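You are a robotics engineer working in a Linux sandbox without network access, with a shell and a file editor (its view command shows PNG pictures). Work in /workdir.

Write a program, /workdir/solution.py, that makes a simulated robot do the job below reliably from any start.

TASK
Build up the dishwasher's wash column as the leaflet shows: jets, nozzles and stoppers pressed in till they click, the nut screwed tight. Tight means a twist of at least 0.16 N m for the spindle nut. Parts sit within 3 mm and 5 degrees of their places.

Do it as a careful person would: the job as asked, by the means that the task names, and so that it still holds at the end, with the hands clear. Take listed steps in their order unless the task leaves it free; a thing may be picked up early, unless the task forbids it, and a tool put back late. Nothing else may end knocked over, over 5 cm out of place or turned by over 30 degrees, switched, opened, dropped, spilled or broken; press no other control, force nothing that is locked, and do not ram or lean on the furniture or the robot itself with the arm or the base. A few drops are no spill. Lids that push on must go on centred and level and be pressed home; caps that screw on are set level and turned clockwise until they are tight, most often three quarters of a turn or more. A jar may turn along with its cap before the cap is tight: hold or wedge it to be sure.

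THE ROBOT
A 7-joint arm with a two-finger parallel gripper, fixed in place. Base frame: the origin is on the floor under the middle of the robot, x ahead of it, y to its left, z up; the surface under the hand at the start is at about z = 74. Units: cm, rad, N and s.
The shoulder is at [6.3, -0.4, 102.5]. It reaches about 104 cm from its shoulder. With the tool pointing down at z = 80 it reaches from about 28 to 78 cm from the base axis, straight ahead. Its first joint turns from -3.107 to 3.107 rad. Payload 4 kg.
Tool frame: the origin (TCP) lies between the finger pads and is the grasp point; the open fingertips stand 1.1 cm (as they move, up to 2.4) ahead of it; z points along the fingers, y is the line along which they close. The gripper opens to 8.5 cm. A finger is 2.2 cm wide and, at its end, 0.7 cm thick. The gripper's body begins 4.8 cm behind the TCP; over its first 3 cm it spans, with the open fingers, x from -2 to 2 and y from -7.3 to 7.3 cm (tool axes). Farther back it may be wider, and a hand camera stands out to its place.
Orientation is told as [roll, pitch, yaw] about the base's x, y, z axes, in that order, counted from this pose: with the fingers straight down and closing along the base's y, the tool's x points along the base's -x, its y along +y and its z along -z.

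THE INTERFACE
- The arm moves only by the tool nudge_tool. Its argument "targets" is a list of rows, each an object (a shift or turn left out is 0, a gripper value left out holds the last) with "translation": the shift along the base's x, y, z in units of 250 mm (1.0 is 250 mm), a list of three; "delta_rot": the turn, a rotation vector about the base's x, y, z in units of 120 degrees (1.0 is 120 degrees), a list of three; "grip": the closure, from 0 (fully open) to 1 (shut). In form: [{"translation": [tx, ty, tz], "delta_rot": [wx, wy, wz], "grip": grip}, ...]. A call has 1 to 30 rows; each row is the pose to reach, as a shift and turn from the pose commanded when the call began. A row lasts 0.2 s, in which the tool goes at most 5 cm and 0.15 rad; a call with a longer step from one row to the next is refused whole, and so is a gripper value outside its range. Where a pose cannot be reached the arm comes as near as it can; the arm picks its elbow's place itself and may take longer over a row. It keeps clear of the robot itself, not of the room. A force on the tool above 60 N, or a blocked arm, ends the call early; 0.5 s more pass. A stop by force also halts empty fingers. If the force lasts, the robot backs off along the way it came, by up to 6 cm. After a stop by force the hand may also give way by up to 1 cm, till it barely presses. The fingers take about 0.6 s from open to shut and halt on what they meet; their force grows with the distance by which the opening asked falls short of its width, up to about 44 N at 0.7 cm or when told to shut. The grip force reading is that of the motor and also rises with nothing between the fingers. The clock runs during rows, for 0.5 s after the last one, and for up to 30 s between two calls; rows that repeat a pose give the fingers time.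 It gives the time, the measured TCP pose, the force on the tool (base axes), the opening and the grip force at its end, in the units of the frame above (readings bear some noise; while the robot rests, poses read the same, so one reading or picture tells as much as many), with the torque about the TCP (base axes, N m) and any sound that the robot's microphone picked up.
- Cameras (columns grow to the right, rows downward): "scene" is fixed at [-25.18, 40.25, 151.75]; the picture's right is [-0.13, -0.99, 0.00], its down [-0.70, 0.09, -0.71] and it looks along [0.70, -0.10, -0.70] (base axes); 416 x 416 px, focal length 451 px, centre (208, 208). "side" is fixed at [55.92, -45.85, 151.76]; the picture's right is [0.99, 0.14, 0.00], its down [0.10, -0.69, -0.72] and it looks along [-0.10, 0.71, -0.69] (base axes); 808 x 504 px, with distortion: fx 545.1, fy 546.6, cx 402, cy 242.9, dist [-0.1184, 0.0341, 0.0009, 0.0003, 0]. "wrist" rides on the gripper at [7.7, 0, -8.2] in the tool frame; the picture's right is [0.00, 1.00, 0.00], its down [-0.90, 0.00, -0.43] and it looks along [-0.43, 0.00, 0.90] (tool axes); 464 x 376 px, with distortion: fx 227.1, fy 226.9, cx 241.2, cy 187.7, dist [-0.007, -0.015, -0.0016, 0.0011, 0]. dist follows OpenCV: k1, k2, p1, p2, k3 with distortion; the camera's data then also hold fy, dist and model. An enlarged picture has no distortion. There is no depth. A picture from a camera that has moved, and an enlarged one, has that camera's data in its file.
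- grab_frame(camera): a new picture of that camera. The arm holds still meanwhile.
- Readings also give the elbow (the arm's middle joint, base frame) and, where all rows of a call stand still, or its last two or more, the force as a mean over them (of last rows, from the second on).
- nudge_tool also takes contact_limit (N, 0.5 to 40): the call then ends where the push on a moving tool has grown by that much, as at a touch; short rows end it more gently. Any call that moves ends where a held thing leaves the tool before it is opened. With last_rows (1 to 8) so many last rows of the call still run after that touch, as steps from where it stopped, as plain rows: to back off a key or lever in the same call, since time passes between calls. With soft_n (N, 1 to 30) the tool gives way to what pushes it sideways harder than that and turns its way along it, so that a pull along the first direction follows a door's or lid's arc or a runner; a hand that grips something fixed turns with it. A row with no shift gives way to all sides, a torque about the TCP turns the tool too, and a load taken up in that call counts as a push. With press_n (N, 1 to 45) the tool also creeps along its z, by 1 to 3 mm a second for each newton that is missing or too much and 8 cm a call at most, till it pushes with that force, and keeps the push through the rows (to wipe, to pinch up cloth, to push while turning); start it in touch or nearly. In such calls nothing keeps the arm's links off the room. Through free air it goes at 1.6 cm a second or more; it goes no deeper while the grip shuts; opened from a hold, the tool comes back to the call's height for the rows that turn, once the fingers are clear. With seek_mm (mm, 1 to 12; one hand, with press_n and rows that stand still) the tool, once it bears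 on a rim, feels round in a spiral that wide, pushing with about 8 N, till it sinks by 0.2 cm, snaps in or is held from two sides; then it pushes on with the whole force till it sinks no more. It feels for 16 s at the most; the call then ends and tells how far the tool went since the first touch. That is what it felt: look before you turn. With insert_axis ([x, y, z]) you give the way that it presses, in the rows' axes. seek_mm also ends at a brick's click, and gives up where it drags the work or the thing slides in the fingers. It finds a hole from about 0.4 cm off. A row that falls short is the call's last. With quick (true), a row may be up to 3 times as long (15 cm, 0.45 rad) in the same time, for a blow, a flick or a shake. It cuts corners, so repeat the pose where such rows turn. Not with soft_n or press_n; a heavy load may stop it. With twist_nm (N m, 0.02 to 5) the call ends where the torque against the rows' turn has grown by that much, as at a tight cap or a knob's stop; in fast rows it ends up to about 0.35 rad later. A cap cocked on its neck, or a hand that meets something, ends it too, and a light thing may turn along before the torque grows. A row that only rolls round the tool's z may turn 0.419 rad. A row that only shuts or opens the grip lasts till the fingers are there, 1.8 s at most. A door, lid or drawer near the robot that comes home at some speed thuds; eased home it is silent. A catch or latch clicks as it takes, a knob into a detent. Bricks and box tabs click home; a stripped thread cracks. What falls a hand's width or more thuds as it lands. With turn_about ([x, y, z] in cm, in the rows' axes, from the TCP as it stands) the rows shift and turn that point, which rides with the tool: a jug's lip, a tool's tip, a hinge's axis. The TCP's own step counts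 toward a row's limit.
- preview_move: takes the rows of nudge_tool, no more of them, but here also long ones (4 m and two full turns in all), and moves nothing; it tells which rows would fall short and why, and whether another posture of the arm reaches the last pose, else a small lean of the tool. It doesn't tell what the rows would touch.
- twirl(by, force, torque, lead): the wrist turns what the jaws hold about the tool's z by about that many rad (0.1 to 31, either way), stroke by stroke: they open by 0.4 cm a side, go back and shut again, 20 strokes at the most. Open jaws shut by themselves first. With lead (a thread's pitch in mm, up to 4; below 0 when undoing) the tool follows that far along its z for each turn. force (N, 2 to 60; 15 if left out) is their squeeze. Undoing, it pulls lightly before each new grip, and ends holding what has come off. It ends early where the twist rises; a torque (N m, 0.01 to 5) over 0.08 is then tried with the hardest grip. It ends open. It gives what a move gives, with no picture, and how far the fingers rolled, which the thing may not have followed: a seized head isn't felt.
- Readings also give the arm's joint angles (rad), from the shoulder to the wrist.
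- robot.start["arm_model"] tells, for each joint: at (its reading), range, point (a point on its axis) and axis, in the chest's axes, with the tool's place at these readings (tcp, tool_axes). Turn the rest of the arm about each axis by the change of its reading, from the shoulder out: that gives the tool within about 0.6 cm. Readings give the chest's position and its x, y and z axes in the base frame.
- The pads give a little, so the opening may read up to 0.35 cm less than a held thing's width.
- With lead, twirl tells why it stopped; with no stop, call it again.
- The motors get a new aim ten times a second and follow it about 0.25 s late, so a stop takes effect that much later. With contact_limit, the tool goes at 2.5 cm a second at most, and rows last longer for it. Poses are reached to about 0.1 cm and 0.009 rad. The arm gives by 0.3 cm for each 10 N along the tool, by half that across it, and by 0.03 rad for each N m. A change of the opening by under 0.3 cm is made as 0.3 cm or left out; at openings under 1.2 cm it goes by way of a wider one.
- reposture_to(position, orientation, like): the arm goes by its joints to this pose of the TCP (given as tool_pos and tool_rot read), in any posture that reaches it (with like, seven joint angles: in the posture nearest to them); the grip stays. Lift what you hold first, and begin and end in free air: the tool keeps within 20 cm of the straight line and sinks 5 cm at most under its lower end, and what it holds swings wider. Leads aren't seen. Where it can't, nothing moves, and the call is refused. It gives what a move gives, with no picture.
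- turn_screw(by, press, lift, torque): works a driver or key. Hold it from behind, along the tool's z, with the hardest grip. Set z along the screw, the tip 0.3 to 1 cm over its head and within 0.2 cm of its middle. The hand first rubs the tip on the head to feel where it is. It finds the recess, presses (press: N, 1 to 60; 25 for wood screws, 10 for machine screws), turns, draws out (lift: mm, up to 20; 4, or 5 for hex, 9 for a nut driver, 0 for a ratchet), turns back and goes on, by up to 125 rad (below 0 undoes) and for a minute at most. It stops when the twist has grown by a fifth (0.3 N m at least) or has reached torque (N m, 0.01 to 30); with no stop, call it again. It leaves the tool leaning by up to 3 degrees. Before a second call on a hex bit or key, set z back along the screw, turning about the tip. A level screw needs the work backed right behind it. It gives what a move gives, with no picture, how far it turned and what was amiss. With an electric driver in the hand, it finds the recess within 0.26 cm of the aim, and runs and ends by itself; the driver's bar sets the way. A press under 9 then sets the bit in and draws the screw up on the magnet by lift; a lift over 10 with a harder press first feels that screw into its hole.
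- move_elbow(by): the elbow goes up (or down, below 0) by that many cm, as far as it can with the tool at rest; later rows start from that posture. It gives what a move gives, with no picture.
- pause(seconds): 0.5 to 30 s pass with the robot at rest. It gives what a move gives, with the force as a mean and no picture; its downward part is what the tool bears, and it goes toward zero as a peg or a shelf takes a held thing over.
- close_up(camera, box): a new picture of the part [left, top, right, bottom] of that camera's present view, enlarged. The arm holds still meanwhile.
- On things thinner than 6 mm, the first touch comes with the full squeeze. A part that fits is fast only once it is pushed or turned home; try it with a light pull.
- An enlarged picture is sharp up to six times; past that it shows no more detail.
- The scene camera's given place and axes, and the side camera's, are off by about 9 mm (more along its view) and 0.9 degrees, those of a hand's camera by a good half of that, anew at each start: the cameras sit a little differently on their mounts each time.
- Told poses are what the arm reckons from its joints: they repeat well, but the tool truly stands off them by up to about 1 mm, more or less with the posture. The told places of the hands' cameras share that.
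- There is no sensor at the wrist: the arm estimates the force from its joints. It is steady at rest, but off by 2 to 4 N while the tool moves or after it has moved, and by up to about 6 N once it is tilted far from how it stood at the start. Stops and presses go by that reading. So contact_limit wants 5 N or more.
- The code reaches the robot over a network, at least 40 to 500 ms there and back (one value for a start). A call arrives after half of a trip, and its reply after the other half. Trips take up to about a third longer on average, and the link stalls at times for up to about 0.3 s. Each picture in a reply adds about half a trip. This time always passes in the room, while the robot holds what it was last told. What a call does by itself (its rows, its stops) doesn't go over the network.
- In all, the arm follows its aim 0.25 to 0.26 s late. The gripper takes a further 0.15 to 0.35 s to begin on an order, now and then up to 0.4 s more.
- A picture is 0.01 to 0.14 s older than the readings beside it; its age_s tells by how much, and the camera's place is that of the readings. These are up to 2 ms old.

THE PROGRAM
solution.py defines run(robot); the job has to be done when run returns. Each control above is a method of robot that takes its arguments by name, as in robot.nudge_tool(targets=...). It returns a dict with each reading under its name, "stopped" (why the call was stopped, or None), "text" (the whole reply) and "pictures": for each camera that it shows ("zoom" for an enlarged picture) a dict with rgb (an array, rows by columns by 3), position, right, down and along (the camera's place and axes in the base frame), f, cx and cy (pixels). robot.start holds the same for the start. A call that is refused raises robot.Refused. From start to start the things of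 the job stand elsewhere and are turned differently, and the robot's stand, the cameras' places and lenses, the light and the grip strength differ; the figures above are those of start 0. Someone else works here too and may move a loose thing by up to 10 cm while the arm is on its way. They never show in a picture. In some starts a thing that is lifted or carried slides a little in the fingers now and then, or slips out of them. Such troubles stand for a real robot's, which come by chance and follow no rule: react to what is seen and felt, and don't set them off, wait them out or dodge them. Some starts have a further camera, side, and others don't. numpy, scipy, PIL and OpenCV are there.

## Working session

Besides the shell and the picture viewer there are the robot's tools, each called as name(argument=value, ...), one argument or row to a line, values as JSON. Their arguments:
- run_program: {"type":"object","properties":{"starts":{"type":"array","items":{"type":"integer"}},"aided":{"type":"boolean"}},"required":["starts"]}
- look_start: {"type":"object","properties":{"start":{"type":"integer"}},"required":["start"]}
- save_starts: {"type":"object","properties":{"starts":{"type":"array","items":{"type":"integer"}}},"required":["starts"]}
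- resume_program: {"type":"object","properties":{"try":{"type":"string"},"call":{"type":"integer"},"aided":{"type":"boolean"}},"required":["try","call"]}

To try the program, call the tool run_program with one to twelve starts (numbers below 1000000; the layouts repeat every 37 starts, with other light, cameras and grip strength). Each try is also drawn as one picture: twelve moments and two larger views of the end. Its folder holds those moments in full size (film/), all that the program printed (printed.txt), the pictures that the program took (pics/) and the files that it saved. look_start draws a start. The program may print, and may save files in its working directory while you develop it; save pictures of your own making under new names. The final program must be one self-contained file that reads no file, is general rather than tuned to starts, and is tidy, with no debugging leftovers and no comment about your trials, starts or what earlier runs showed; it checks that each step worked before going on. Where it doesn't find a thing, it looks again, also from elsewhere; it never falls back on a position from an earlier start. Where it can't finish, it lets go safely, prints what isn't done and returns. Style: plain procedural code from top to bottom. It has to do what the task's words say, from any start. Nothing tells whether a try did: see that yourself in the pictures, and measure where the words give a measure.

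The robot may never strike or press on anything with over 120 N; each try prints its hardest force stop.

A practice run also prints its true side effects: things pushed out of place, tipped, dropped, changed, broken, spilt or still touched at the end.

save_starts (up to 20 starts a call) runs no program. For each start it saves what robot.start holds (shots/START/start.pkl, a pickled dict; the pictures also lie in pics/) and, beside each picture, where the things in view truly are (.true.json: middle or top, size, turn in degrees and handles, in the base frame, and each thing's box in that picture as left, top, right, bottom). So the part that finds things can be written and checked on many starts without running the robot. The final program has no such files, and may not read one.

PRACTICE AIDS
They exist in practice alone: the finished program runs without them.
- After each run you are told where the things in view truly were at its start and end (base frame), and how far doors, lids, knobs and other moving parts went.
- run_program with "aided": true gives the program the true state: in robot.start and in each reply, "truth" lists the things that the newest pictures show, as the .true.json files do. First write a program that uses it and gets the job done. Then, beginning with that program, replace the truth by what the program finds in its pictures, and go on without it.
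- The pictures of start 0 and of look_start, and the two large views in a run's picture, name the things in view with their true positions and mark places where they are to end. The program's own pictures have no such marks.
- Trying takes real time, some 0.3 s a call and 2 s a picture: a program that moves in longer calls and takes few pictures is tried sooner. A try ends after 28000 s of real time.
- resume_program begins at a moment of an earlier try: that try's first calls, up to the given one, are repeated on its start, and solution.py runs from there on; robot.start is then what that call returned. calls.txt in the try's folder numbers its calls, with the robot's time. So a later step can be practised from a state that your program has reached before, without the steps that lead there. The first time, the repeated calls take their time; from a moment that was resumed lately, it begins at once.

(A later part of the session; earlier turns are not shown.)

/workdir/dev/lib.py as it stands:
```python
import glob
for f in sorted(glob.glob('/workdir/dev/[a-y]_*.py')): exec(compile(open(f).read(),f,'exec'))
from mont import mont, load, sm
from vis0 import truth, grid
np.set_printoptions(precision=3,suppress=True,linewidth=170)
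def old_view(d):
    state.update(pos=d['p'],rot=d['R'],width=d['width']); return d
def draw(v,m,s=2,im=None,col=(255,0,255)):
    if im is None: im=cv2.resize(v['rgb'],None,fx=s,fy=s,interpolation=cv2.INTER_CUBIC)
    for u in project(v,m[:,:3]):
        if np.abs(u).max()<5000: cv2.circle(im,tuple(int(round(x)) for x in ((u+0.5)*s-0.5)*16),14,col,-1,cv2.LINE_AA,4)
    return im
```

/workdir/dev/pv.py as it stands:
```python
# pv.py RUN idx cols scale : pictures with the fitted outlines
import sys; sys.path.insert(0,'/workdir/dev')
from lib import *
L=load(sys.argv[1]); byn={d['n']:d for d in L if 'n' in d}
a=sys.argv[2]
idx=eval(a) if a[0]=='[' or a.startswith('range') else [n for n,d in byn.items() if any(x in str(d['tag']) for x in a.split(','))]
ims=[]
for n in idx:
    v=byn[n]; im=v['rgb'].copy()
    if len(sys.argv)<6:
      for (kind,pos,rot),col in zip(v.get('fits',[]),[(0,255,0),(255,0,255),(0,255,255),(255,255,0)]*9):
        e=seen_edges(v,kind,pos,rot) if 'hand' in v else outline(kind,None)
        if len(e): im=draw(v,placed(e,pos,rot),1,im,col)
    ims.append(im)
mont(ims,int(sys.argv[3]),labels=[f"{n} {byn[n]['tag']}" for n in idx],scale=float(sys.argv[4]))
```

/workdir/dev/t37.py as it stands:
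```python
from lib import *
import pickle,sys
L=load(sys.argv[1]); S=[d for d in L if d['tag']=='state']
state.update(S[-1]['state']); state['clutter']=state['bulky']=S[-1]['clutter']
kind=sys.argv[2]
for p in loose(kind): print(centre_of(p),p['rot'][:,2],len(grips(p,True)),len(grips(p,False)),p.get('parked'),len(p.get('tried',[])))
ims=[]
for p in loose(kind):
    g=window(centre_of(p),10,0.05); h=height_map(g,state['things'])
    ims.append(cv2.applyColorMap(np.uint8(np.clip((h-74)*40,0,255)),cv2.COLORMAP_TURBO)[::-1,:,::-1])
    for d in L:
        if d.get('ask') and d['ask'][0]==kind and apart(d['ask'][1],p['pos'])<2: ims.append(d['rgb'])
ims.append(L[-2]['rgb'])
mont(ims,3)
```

```bash
cd /workdir/dev; for d in ../runs/033*; do echo $d $(tail -1 $d/out.txt) $(grep -c SETBACK $d/out.txt) $(grep -c "press False" $d/out.txt) $(grep -c "fed NO" $d/out.txt); done; sed -n '/MOUNT cup/,/MOUNT ring/p' ../runs/033_start75/out.txt | cut -c1-170 | head -50; grep -E "SETBACK|swing|off " ../runs/033_start75/out.txt | cut -c1-130 | head -70
```

```text
../runs/033_start113 1680 1012 DONE 0 2 0
../runs/033_start39 1818 1019 DONE 1 2 0
../runs/033_start75 2040 1091 ENDED Unfinished('the arms are not in line with the base') 5 1 0
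../runs/033_start78 1734 918 DONE 3 1 0
../runs/033_start81 1858 984 DONE 4 0 0
../runs/033_start82 1436 888 DONE 2 2 0
../runs/033_start83 1458 899 DONE 1 0 0
../runs/033_start88 1046 722 ENDED Unfinished('the nozzle lies where the hand cannot take it') 4 2 0
../runs/033_start90 1672 1032 DONE 8 3 0
../runs/033_start91 1604 1021 DONE 3 3 0
../runs/033_start92 1630 968 DONE 3 2 0
../runs/033_start93 1633 896 DONE 4 0 0
  279 177 MOUNT cup
  279 177   > search
  279 177   plan cup seat [48.43 47.73 76.13] tilt 0 lean 0 0 head -33 w 4.30 5.70 cost 0.12 0.03 short 0.16 
  285 180     fit refit_loose cup share 0.66 d [-0.03 -0.12  0.03] turn [-1. -0.  0.] #79
  293 186     held d [ 0.08  0.   -0.07] y 0.01 0 [0.63, 0.58] #80
  295 187    taken w 4.08 held [-0.05  0.    4.22] lean 1 [0.65, 0.63, 0.58] #80
  295 187   seat [-6.2  1.2 -2.2] lean 1 head -13 short 0.19
  300 191     held d [-0.06  0.    0.04] y 0.01 1 [0.72, 0.71] #81
  306 194    fed h 0.24 sag 0.00 
  309 198     fit sits cup share 0.58 d [ 0.02  0.01 -0.12] turn [-0. -1. -0.] #82
  309 198    sits True
  309 198 MOUNT cup
  309 198   > search
  309 198   plan cup seat [74.65 20.67 76.12] tilt 0 lean 10 10 head -2 w 4.30 5.70 cost 0.32 0.15 short 0.15 
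  313 200     fit refit_loose cup share 0.86 d [-0.08 -0.06  0.04] turn [-0.  1.  0.] #84
  323 207     held d [ 0.03  0.   -0.05] y -0.00 0 [0.76, 0.75] #85
  325 208    taken w 4.28 held [-0.94  0.    4.3 ] lean 11 [0.71, 0.76, 0.75] #85
  325 208   seat [ 6.2  1.2 -2.2] lean 11 head 105 short 0.14
  336 213     held d [-0.01  0.    0.01] y -0.01 -0 [0.73, 0.72] #86
  340 215    .feel_in 7 p [44.67, 13.07, 80.76] F [3.0, -2.0, -0.5] w 4.28 35.80 stop stopped in row 8: the force on the tool changed by 
  343 216    seek  | stopped in row 2: it sank and bears again, or is held from two sides; the commanded pose is now the measured one [44.93, 12.8, 80.2]
  343 216    fed h 0.99 sag 0.00 
  347 220     fit sits cup share 0.44 d [ 0.01 -0.05 -0.32] turn [ 0.  1. -0.] #87
  347 220     fit sits cup share 0.42 d [ 0.04 -0.04 -0.12] turn [ 3.  2. -0.] #87
  347 220    sits True
  347 220 MOUNT ring
  416 259 !! SETBACK in feel_in the wash arm has slid in the fingers [47.26 18.87 92.33] w 2.99 [0.326, 0.471, -0.147, 1.669, 0.07
  435 273     arm wash arm share 0.90 d [-0.03  0.01 -0.  ] dyaw 0.02 off 0.02 #99
  457 288     arm wash arm share 0.78 d [-0.04 -0.01  0.01] dyaw -0.02 off -0.00 #104
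  498 313 !! SETBACK in travel stopped in row 8: the held thing left the tool; the commanded pose is now the measured one [44.99 3
  529 335     arm wash arm share 0.73 d [-0.   -0.02 -0.  ] dyaw -0.04 off -0.04 #114
  616 386     arm wash arm share 0.82 d [ 0.04  0.05 -0.  ] dyaw 0.17 off 0.13 #122
  684 424   > swing
  690 426     arm wash arm share 0.87 d [-0.    0.05 -0.01] dyaw 0.50 off 0.63 #127
  711 437     arm wash arm share 0.79 d [-0.01  0.01 -0.  ] dyaw 179.94 off -29.93 #128
  743 455     arm wash arm share 1.00 d [-0. -0.  0.] dyaw 0.28 off -29.65 #132
  758 465     arm wash arm share 0.78 d [-0.01  0.    0.  ] dyaw 1.93 off -27.72 #134
  774 476     arm wash arm share 0.84 d [ 0. -0. -0.] dyaw -1.03 off -28.75 #136
  874 534     arm wash arm share 0.93 d [ 0.03  0.01 -0.  ] dyaw -1.33 off -30.08 #144
  900 548 !! SETBACK in take the jet has moved [21.56 32.26 80.85] w 3.04 [0.792, 0.613, -0.34, 1.977, 0.136, 0.724, -0.749] #147
  968 588     arm wash arm share 0.95 d [ 0.01  0.01 -0.  ] dyaw -0.15 off -30.23 #153
 1037 632 !! SETBACK in travel stopped in row 7: the held thing left the tool; the commanded pose is now the measured one [62.48 1
 1082 663     arm rinse arm share 0.85 d [ 0.02 -0.05 -0.  ] dyaw 0.10 off 0.10 #170
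 1082 663     arm wash arm share 0.95 d [ 0.01 -0.04 -0.  ] dyaw -0.63 off -30.86 #170
 1088 665 !! SETBACK in take the nozzle has moved [71.53  3.2  80.64] w 2.81 [0.089, 1.098, 0.038, 0.801, 0.033, 1.293, 0.932] #17
 1115 684     arm rinse arm share 0.93 d [ 0.05 -0.04 -0.  ] dyaw 0.21 off 0.31 #176
 1144 701     arm rinse arm share 0.90 d [-0.04 -0.01  0.  ] dyaw -0.46 off -0.15 #177
 1144 701     arm wash arm share 0.93 d [-0.02  0.04 -0.  ] dyaw 0.40 off -30.46 #177
 1149 703     arm rinse arm share 0.90 d [ 0.02 -0.02 -0.  ] dyaw -0.08 off -0.23 #178
 1185 726     arm rinse arm share 0.97 d [ 0.    0.07 -0.01] dyaw -0.29 off -0.52 #184
 1248 760   > swing
 1252 762     arm rinse arm share 0.82 d [-0.05  0.   -0.  ] dyaw 0.26 off -0.26 #189
 1252 762     arm wash arm share 0.98 d [ 0.01 -0.01 -0.  ] dyaw 0.21 off -30.25 #189
 1274 773     arm rinse arm share 0.85 d [-0.03  0.04 -0.  ] dyaw -0.27 off 29.21 #190
 1274 773     arm wash arm share 0.96 d [ 0. -0. -0.] dyaw 0.13 off -30.13 #190
 1301 789     arm rinse arm share 0.84 d [-0.02 -0.02 -0.  ] dyaw 0.43 off 29.63 #194
 1364 825   > swing
 1369 827     arm rinse arm share 0.78 d [-0.03 -0.01 -0.  ] dyaw -0.31 off 29.32 #199
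 1369 827     arm wash arm share 0.99 d [ 0. -0. -0.] dyaw -0.27 off -30.39 #199
 1388 837     arm rinse arm share 0.69 d [-0.    0.05  0.  ] dyaw -0.96 off 58.67 #200
 1388 837     arm wash arm share 0.77 d [-0.01  0.03 -0.  ] dyaw 0.18 off -30.22 #200
 1417 856     arm rinse arm share 1.00 d [ 0.04  0.02 -0.  ] dyaw -0.67 off 58.00 #204
 1734 927     arm rinse arm share 0.85 d [-0.02  0.06 -0.  ] dyaw 0.15 off 58.14 #215
 1734 927     arm wash arm share 0.78 d [-0.02  0.05 -0.  ] dyaw 0.57 off -29.64 #215
 1734 927   > swing
 1737 929     arm rinse arm share 0.88 d [-0.  0. -0.] dyaw -0.52 off 57.62 #216
 1737 929     arm wash arm share 0.85 d [ 0.   -0.01 -0.  ] dyaw -0.46 off -30.11 #216
 1757 938     arm rinse arm share 1.00 d [-0.06 -0.05 -0.  ] dyaw 0.35 off -14.47 #217
 1757 938     arm wash arm share 0.98 d [ 0.   -0.01 -0.  ] dyaw -0.37 off -30.47 #217
 1760 940     arm rinse arm share 1.00 d [-0.06 -0.05 -0.  ] dyaw 0.01 off -14.46 #218
 1760 940     arm wash arm share 0.97 d [-0.   -0.01 -0.  ] dyaw 0.00 off -30.47 #218
 1760 940   > swing
 1762 942     arm rinse arm share 1.00 d [-0.06 -0.05 -0.  ] dyaw -0.00 off -14.47 #219
 1762 942     arm wash arm share 0.97 d [ 0.   -0.01 -0.  ] dyaw -0.00 off -30.47 #219
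 1782 952     arm rinse arm share 0.87 d [ 0.1  0.2 -0. ] dyaw 25.00 off 10.53 #220
 1782 952     arm wash arm share 0.32 d [-0.04  0.04 -0.  ] dyaw 170.10 off -9.90 #220
 1785 954     arm rinse arm share 0.88 d [ 0.1   0.21 -0.  ] dyaw -0.03 off 10.50 #221
 1785 954     arm wash arm share 0.50 d [-0.03 -0.07 -0.  ] dyaw -69.63 off -79.53 #221
 1785 954   > swing
 1787 956     arm rinse arm share 0.88 d [ 0.1   0.21 -0.  ] dyaw -0.01 off 10.48 #222
 1787 956     arm wash arm share 0.53 d [-0.03 -0.06 -0.  ] dyaw 0.00 off -79.53 #222
 1807 965     arm rinse arm share 0.96 d [-0.31  0.    0.  ] dyaw 1.97 off -54.65 #223
 1807 965     arm wash arm share 0.30 d [-0.03  0.03  0.  ] dyaw 69.56 off -9.97 #223
 1809 967     arm rinse arm share 0.97 d [-0.3  0.   0. ] dyaw 0.01 off -54.63 #224
 1809 967     arm wash arm share 0.27 d [-0.04  0.04  0.  ] dyaw 0.12 off -9.86 #224
 1809 967   > swing
 1812 969     arm rinse arm share 0.96 d [-0.3  0.   0. ] dyaw -179.99 off -54.63 #225
 1812 969     arm wash arm share 0.30 d [-0.03  0.03  0.  ] dyaw -45.37 off -10.01 #225
 1833 979     arm rinse arm share 0.97 d [ 0.11  0.3  -0.  ] dyaw -2.50 off 15.18 #226
 1833 979     arm wash arm share 0.28 d [-0.04  0.04 -0.  ] dyaw 134.99 off -9.64 #226
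 1836 981     arm rinse arm share 0.97 d [ 0.12  0.31 -0.  ] dyaw 0.02 off 15.20 #227
 1836 981     arm wash arm share 0.28 d [-0.04  0.04 -0.  ] dyaw 65.24 off -9.58 #227
 1836 981   > swing
 1838 983     arm rinse arm share 0.98 d [ 0.12  0.31 -0.  ] dyaw 0.00 off 15.20 #228
 1838 983     arm wash arm share 0.28 d [-0.04  0.04 -0.  ] dyaw 65.19 off -9.62 #228
 1858 992     arm rinse arm share 0.96 d [-0.28 -0.02  0.  ] dyaw -178.29 off -50.17 #229
```

```bash
cd /workdir/dev; tail -50 ../runs/033_start88/out.txt | cut -c1-150 | grep -v -E "bear|held d"; python3 t37.py 033_start88 nozzle
```

```text
  928 643     arm wash arm share 0.97 d [ 0.01 -0.02 -0.  ] dyaw 0.03 off 0.17 #167
  928 643    pressing [-13.   0.   0.] lean 0 head -94 load 0.00
  932 645     arm rinse arm share 0.76 d [ 0.   -0.03  0.  ] dyaw 0.20 off -30.10 #168
  932 646     fit sits nozzle share 0.95 d [-0.01 -0.05  0.18] turn [ 0. -1.  0.] #169
  932 646    sits True
  938 650    .press_with_fingertips 7 p [40.87, 44.32, 88.35] F [0.5, -1.0, 2.7] w 0.00 22.50 stop stopped in row 13: the force on the tool changed b 
  939 651    .press  p [40.91, 44.32, 88.01] F [0.3, -1.4, 9.6] w 0.00 22.60 stop  snap
  939 651    press True [ 0.04  0.   -0.34] [0.3, -1.4, 9.6]
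  942 653 MOUNT nozzle
  942 653   > search
  942 653   plan nozzle PARK [70.62 23.85 75.12] tilt 89 lean 0 0 head 26 w 1.40 2.80 cost 0.21 0.35 short  
  948 656     fit refit_loose nozzle share 0.95 d [ 0.33 -0.3   0.18] turn [-0.  0.  0.] #171
  948 656 !! SETBACK in take the nozzle has moved [70.73 24.03 80.41] w 2.79 [0.318, 1.166, -0.129, 0.661, 0.124, 1.319, 0.405] #172
  948 656   > regain
  949 657   > search
  949 657   plan nozzle PARK [70.87 23.47 75.12] tilt 90 lean 0 0 head 26 w 1.40 2.80 cost 0.22 0.20 short  
  953 660     fit refit_loose nozzle share 0.95 d [0.08 0.08 0.17] turn [-0.  0. -0.] #172
  962 666    rise 0.07
  966 669    taken w 1.36 held [-0.57  0.    1.75] lean 90 [0.87, 0.86, 0.86] #172
  966 669   > park
  981 680   identify nozzle [64.84  9.94 75.23] share 0.96 [64.99  9.95 75.33] [ 0.94 -0.33 -0.  ] #174
  981 680   > search
  981 680   plan nozzle seat [64.99  9.95 75.12] tilt 90 lean -5 85 head -28 w 1.40 2.80 cost 0.89 0.37 short 0 SWING -30
  981 680   > swing
  986 682     arm rinse arm share 0.85 d [ 0.02 -0.06 -0.  ] dyaw 0.23 off -29.87 #175
  986 682     arm wash arm share 1.00 d [ 0.03 -0.05 -0.  ] dyaw 0.07 off 0.24 #175
 1005 694     arm rinse arm share 0.78 d [-0.01  0.02 -0.  ] dyaw -179.84 off -59.94 #176
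 1005 694     arm wash arm share 0.99 d [ 0.03 -0.05 -0.  ] dyaw -0.03 off 0.21 #176
 1005 694   > search
 1005 694   plan nozzle seat [64.99  9.95 75.12] tilt 90 lean -5 85 head -28 w 1.40 2.80 cost 0.89 0.37 short 0 
 1011 697     fit refit_loose nozzle share 0.97 d [-0.05  0.02  0.1 ] turn [ 0.  0. -0.] #177
 1016 700    rise 0.06
 1020 704    taken w 1.36 held [-1.17  0.    1.94] lean 85 [0.86, 0.82, 0.82] #178
 1020 704   seat [-6.5  0.   0. ] lean 85 head -80 short 0.00
 1028 710     arm rinse arm share 0.87 d [-0.01 -0.03  0.  ] dyaw 1.24 off -58.70 #180
 1031 712    .slide_in 6 p [42.79, 37.86, 86.94] F [1.0, 1.3, 2.2] w 1.36 28.00 stop stopped in row 9: the force on the tool changed by 
 1035 714    fed h 0.07 sag 0.44 
 1041 719    .press  p [43.08, 38.23, 85.99] F [-1.7, -0.2, 29.8] w 1.36 28.00 stop  snap
 1041 719    press True [ 0.07 -0.04 -0.65] [-1.7, -0.2, 29.8]
 1046 722 MOUNT nozzle
 1046 722   > search
 1046 722   > TRIM
 1046 722   > TRIM
 1046 722   > TRIM
 1046 722   > TRIM
 1046 722 ENDED Unfinished('the nozzle lies where the hand cannot take it')
[53.193  6.913 75.123] [ 0.983 -0.183  0.01 ] 0 0 None 0
```

View /workdir/m.png

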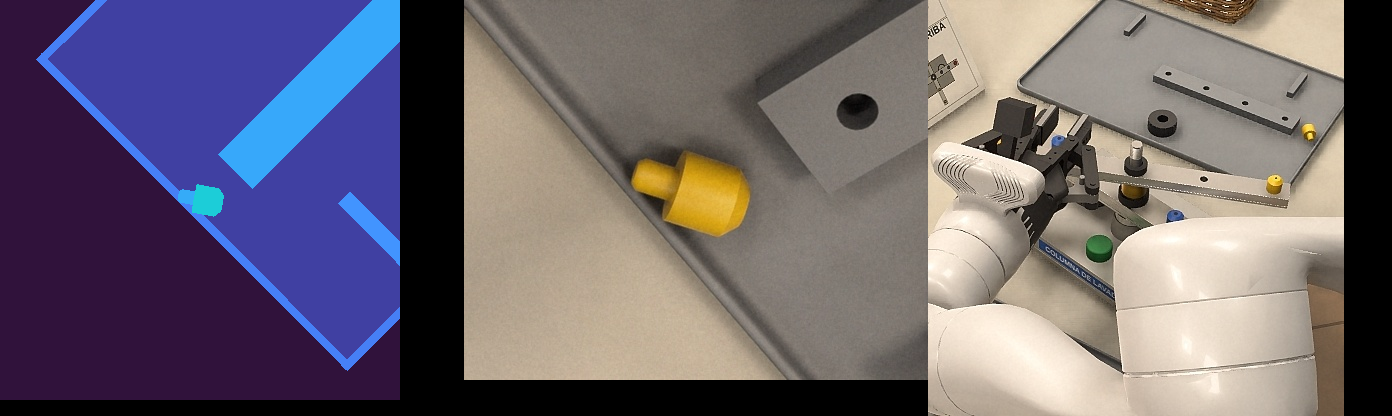

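```bash
cd /workdir/dev; python3 pv.py 033_start75 "[84,85,86,87,99,127,220,223]" 4 0.8 x; grep -h -A1 -E "seat \[ ?-?6.2 " ../runs/03[123]*/out.txt | grep -c seat;  for f in ../runs/027*/out.txt ../runs/03[123]*/out.txt; do sed -n '/MOUNT bung/,/MOUNT ring/p' $f | sed '/MOUNT ring/,$d' | grep -E "seat \[.*short|fed|seek|feel_in|MOUNT" | grep -v plan | awk '/MOUNT/{k=$4} / seat /{s=$NF; n=0; c=""} /feel_in 7/{c="stop"} /seek/{n++} /fed/{printf "%s short %s h %s seeks %d %s\n", k, s, $5, n, c}'; done | awk '$5-$3>0.12 || $7>0' | sort
```

```text
72
bung short 0.00 h 0.06 seeks 1 stop
bung short 0.00 h 0.07 seeks 1 stop
bung short 0.00 h 0.08 seeks 1 stop
bung short 0.00 h 0.11 seeks 1 stop
bung short 0.00 h 0.55 seeks 1 stop
bung short 0.01 h 0.07 seeks 1 stop
bung short 0.01 h 0.08 seeks 3 stop
bung short 0.01 h 0.70 seeks 1 stop
bung short 0.03 h 0.17 seeks 0 
bung short 0.05 h 0.20 seeks 0 
bung short 0.07 h 0.12 seeks 1 stop
bung short 0.08 h 0.13 seeks 1 stop
bung short 0.09 h 0.14 seeks 1 stop
bung short 0.11 h 0.25 seeks 1 stop
bung short 0.18 h 0.11 seeks 1 stop
bung short 0.27 h 0.05 seeks 1 stop
bung short 0.35 h 0.23 seeks 3 stop
bung short 0.52 h 0.15 seeks 1 stop
bung short 0.52 h 0.27 seeks 1 stop
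bung short 0.94 h 0.45 seeks 1 stop
cup short 0.06 h 0.12 seeks 1 stop
cup short 0.07 h 0.11 seeks 1 stop
cup short 0.07 h 0.11 seeks 1 stop
cup short 0.07 h 1.22 seeks 1 stop
cup short 0.09 h 0.16 seeks 1 stop
cup short 0.10 h 0.19 seeks 1 stop
cup short 0.11 h 0.17 seeks 1 stop
cup short 0.12 h 0.18 seeks 1 stop
cup short 0.12 h 0.19 seeks 1 stop
cup short 0.13 h 0.17 seeks 1 stop
cup short 0.14 h 0.22 seeks 1 stop
cup short 0.14 h 0.99 seeks 1 stop
cup short 0.14 h 1.21 seeks 1 stop
cup short 0.15 h 0.20 seeks 1 stop
cup short 0.15 h 0.22 seeks 1 stop
cup short 0.15 h 0.24 seeks 1 stop
cup short 0.16 h 0.23 seeks 1 stop
cup short 0.16 h 0.25 seeks 1 stop
cup short 0.16 h 0.25 seeks 1 stop
cup short 0.17 h 0.48 seeks 1 stop
cup short 0.18 h 0.23 seeks 1 stop
cup short 0.19 h 0.25 seeks 1 stop
cup short 0.19 h 0.31 seeks 1 stop
cup short 0.20 h 0.31 seeks 1 stop
cup short 0.21 h 0.27 seeks 1 stop
cup short 0.21 h 0.53 seeks 0 
```

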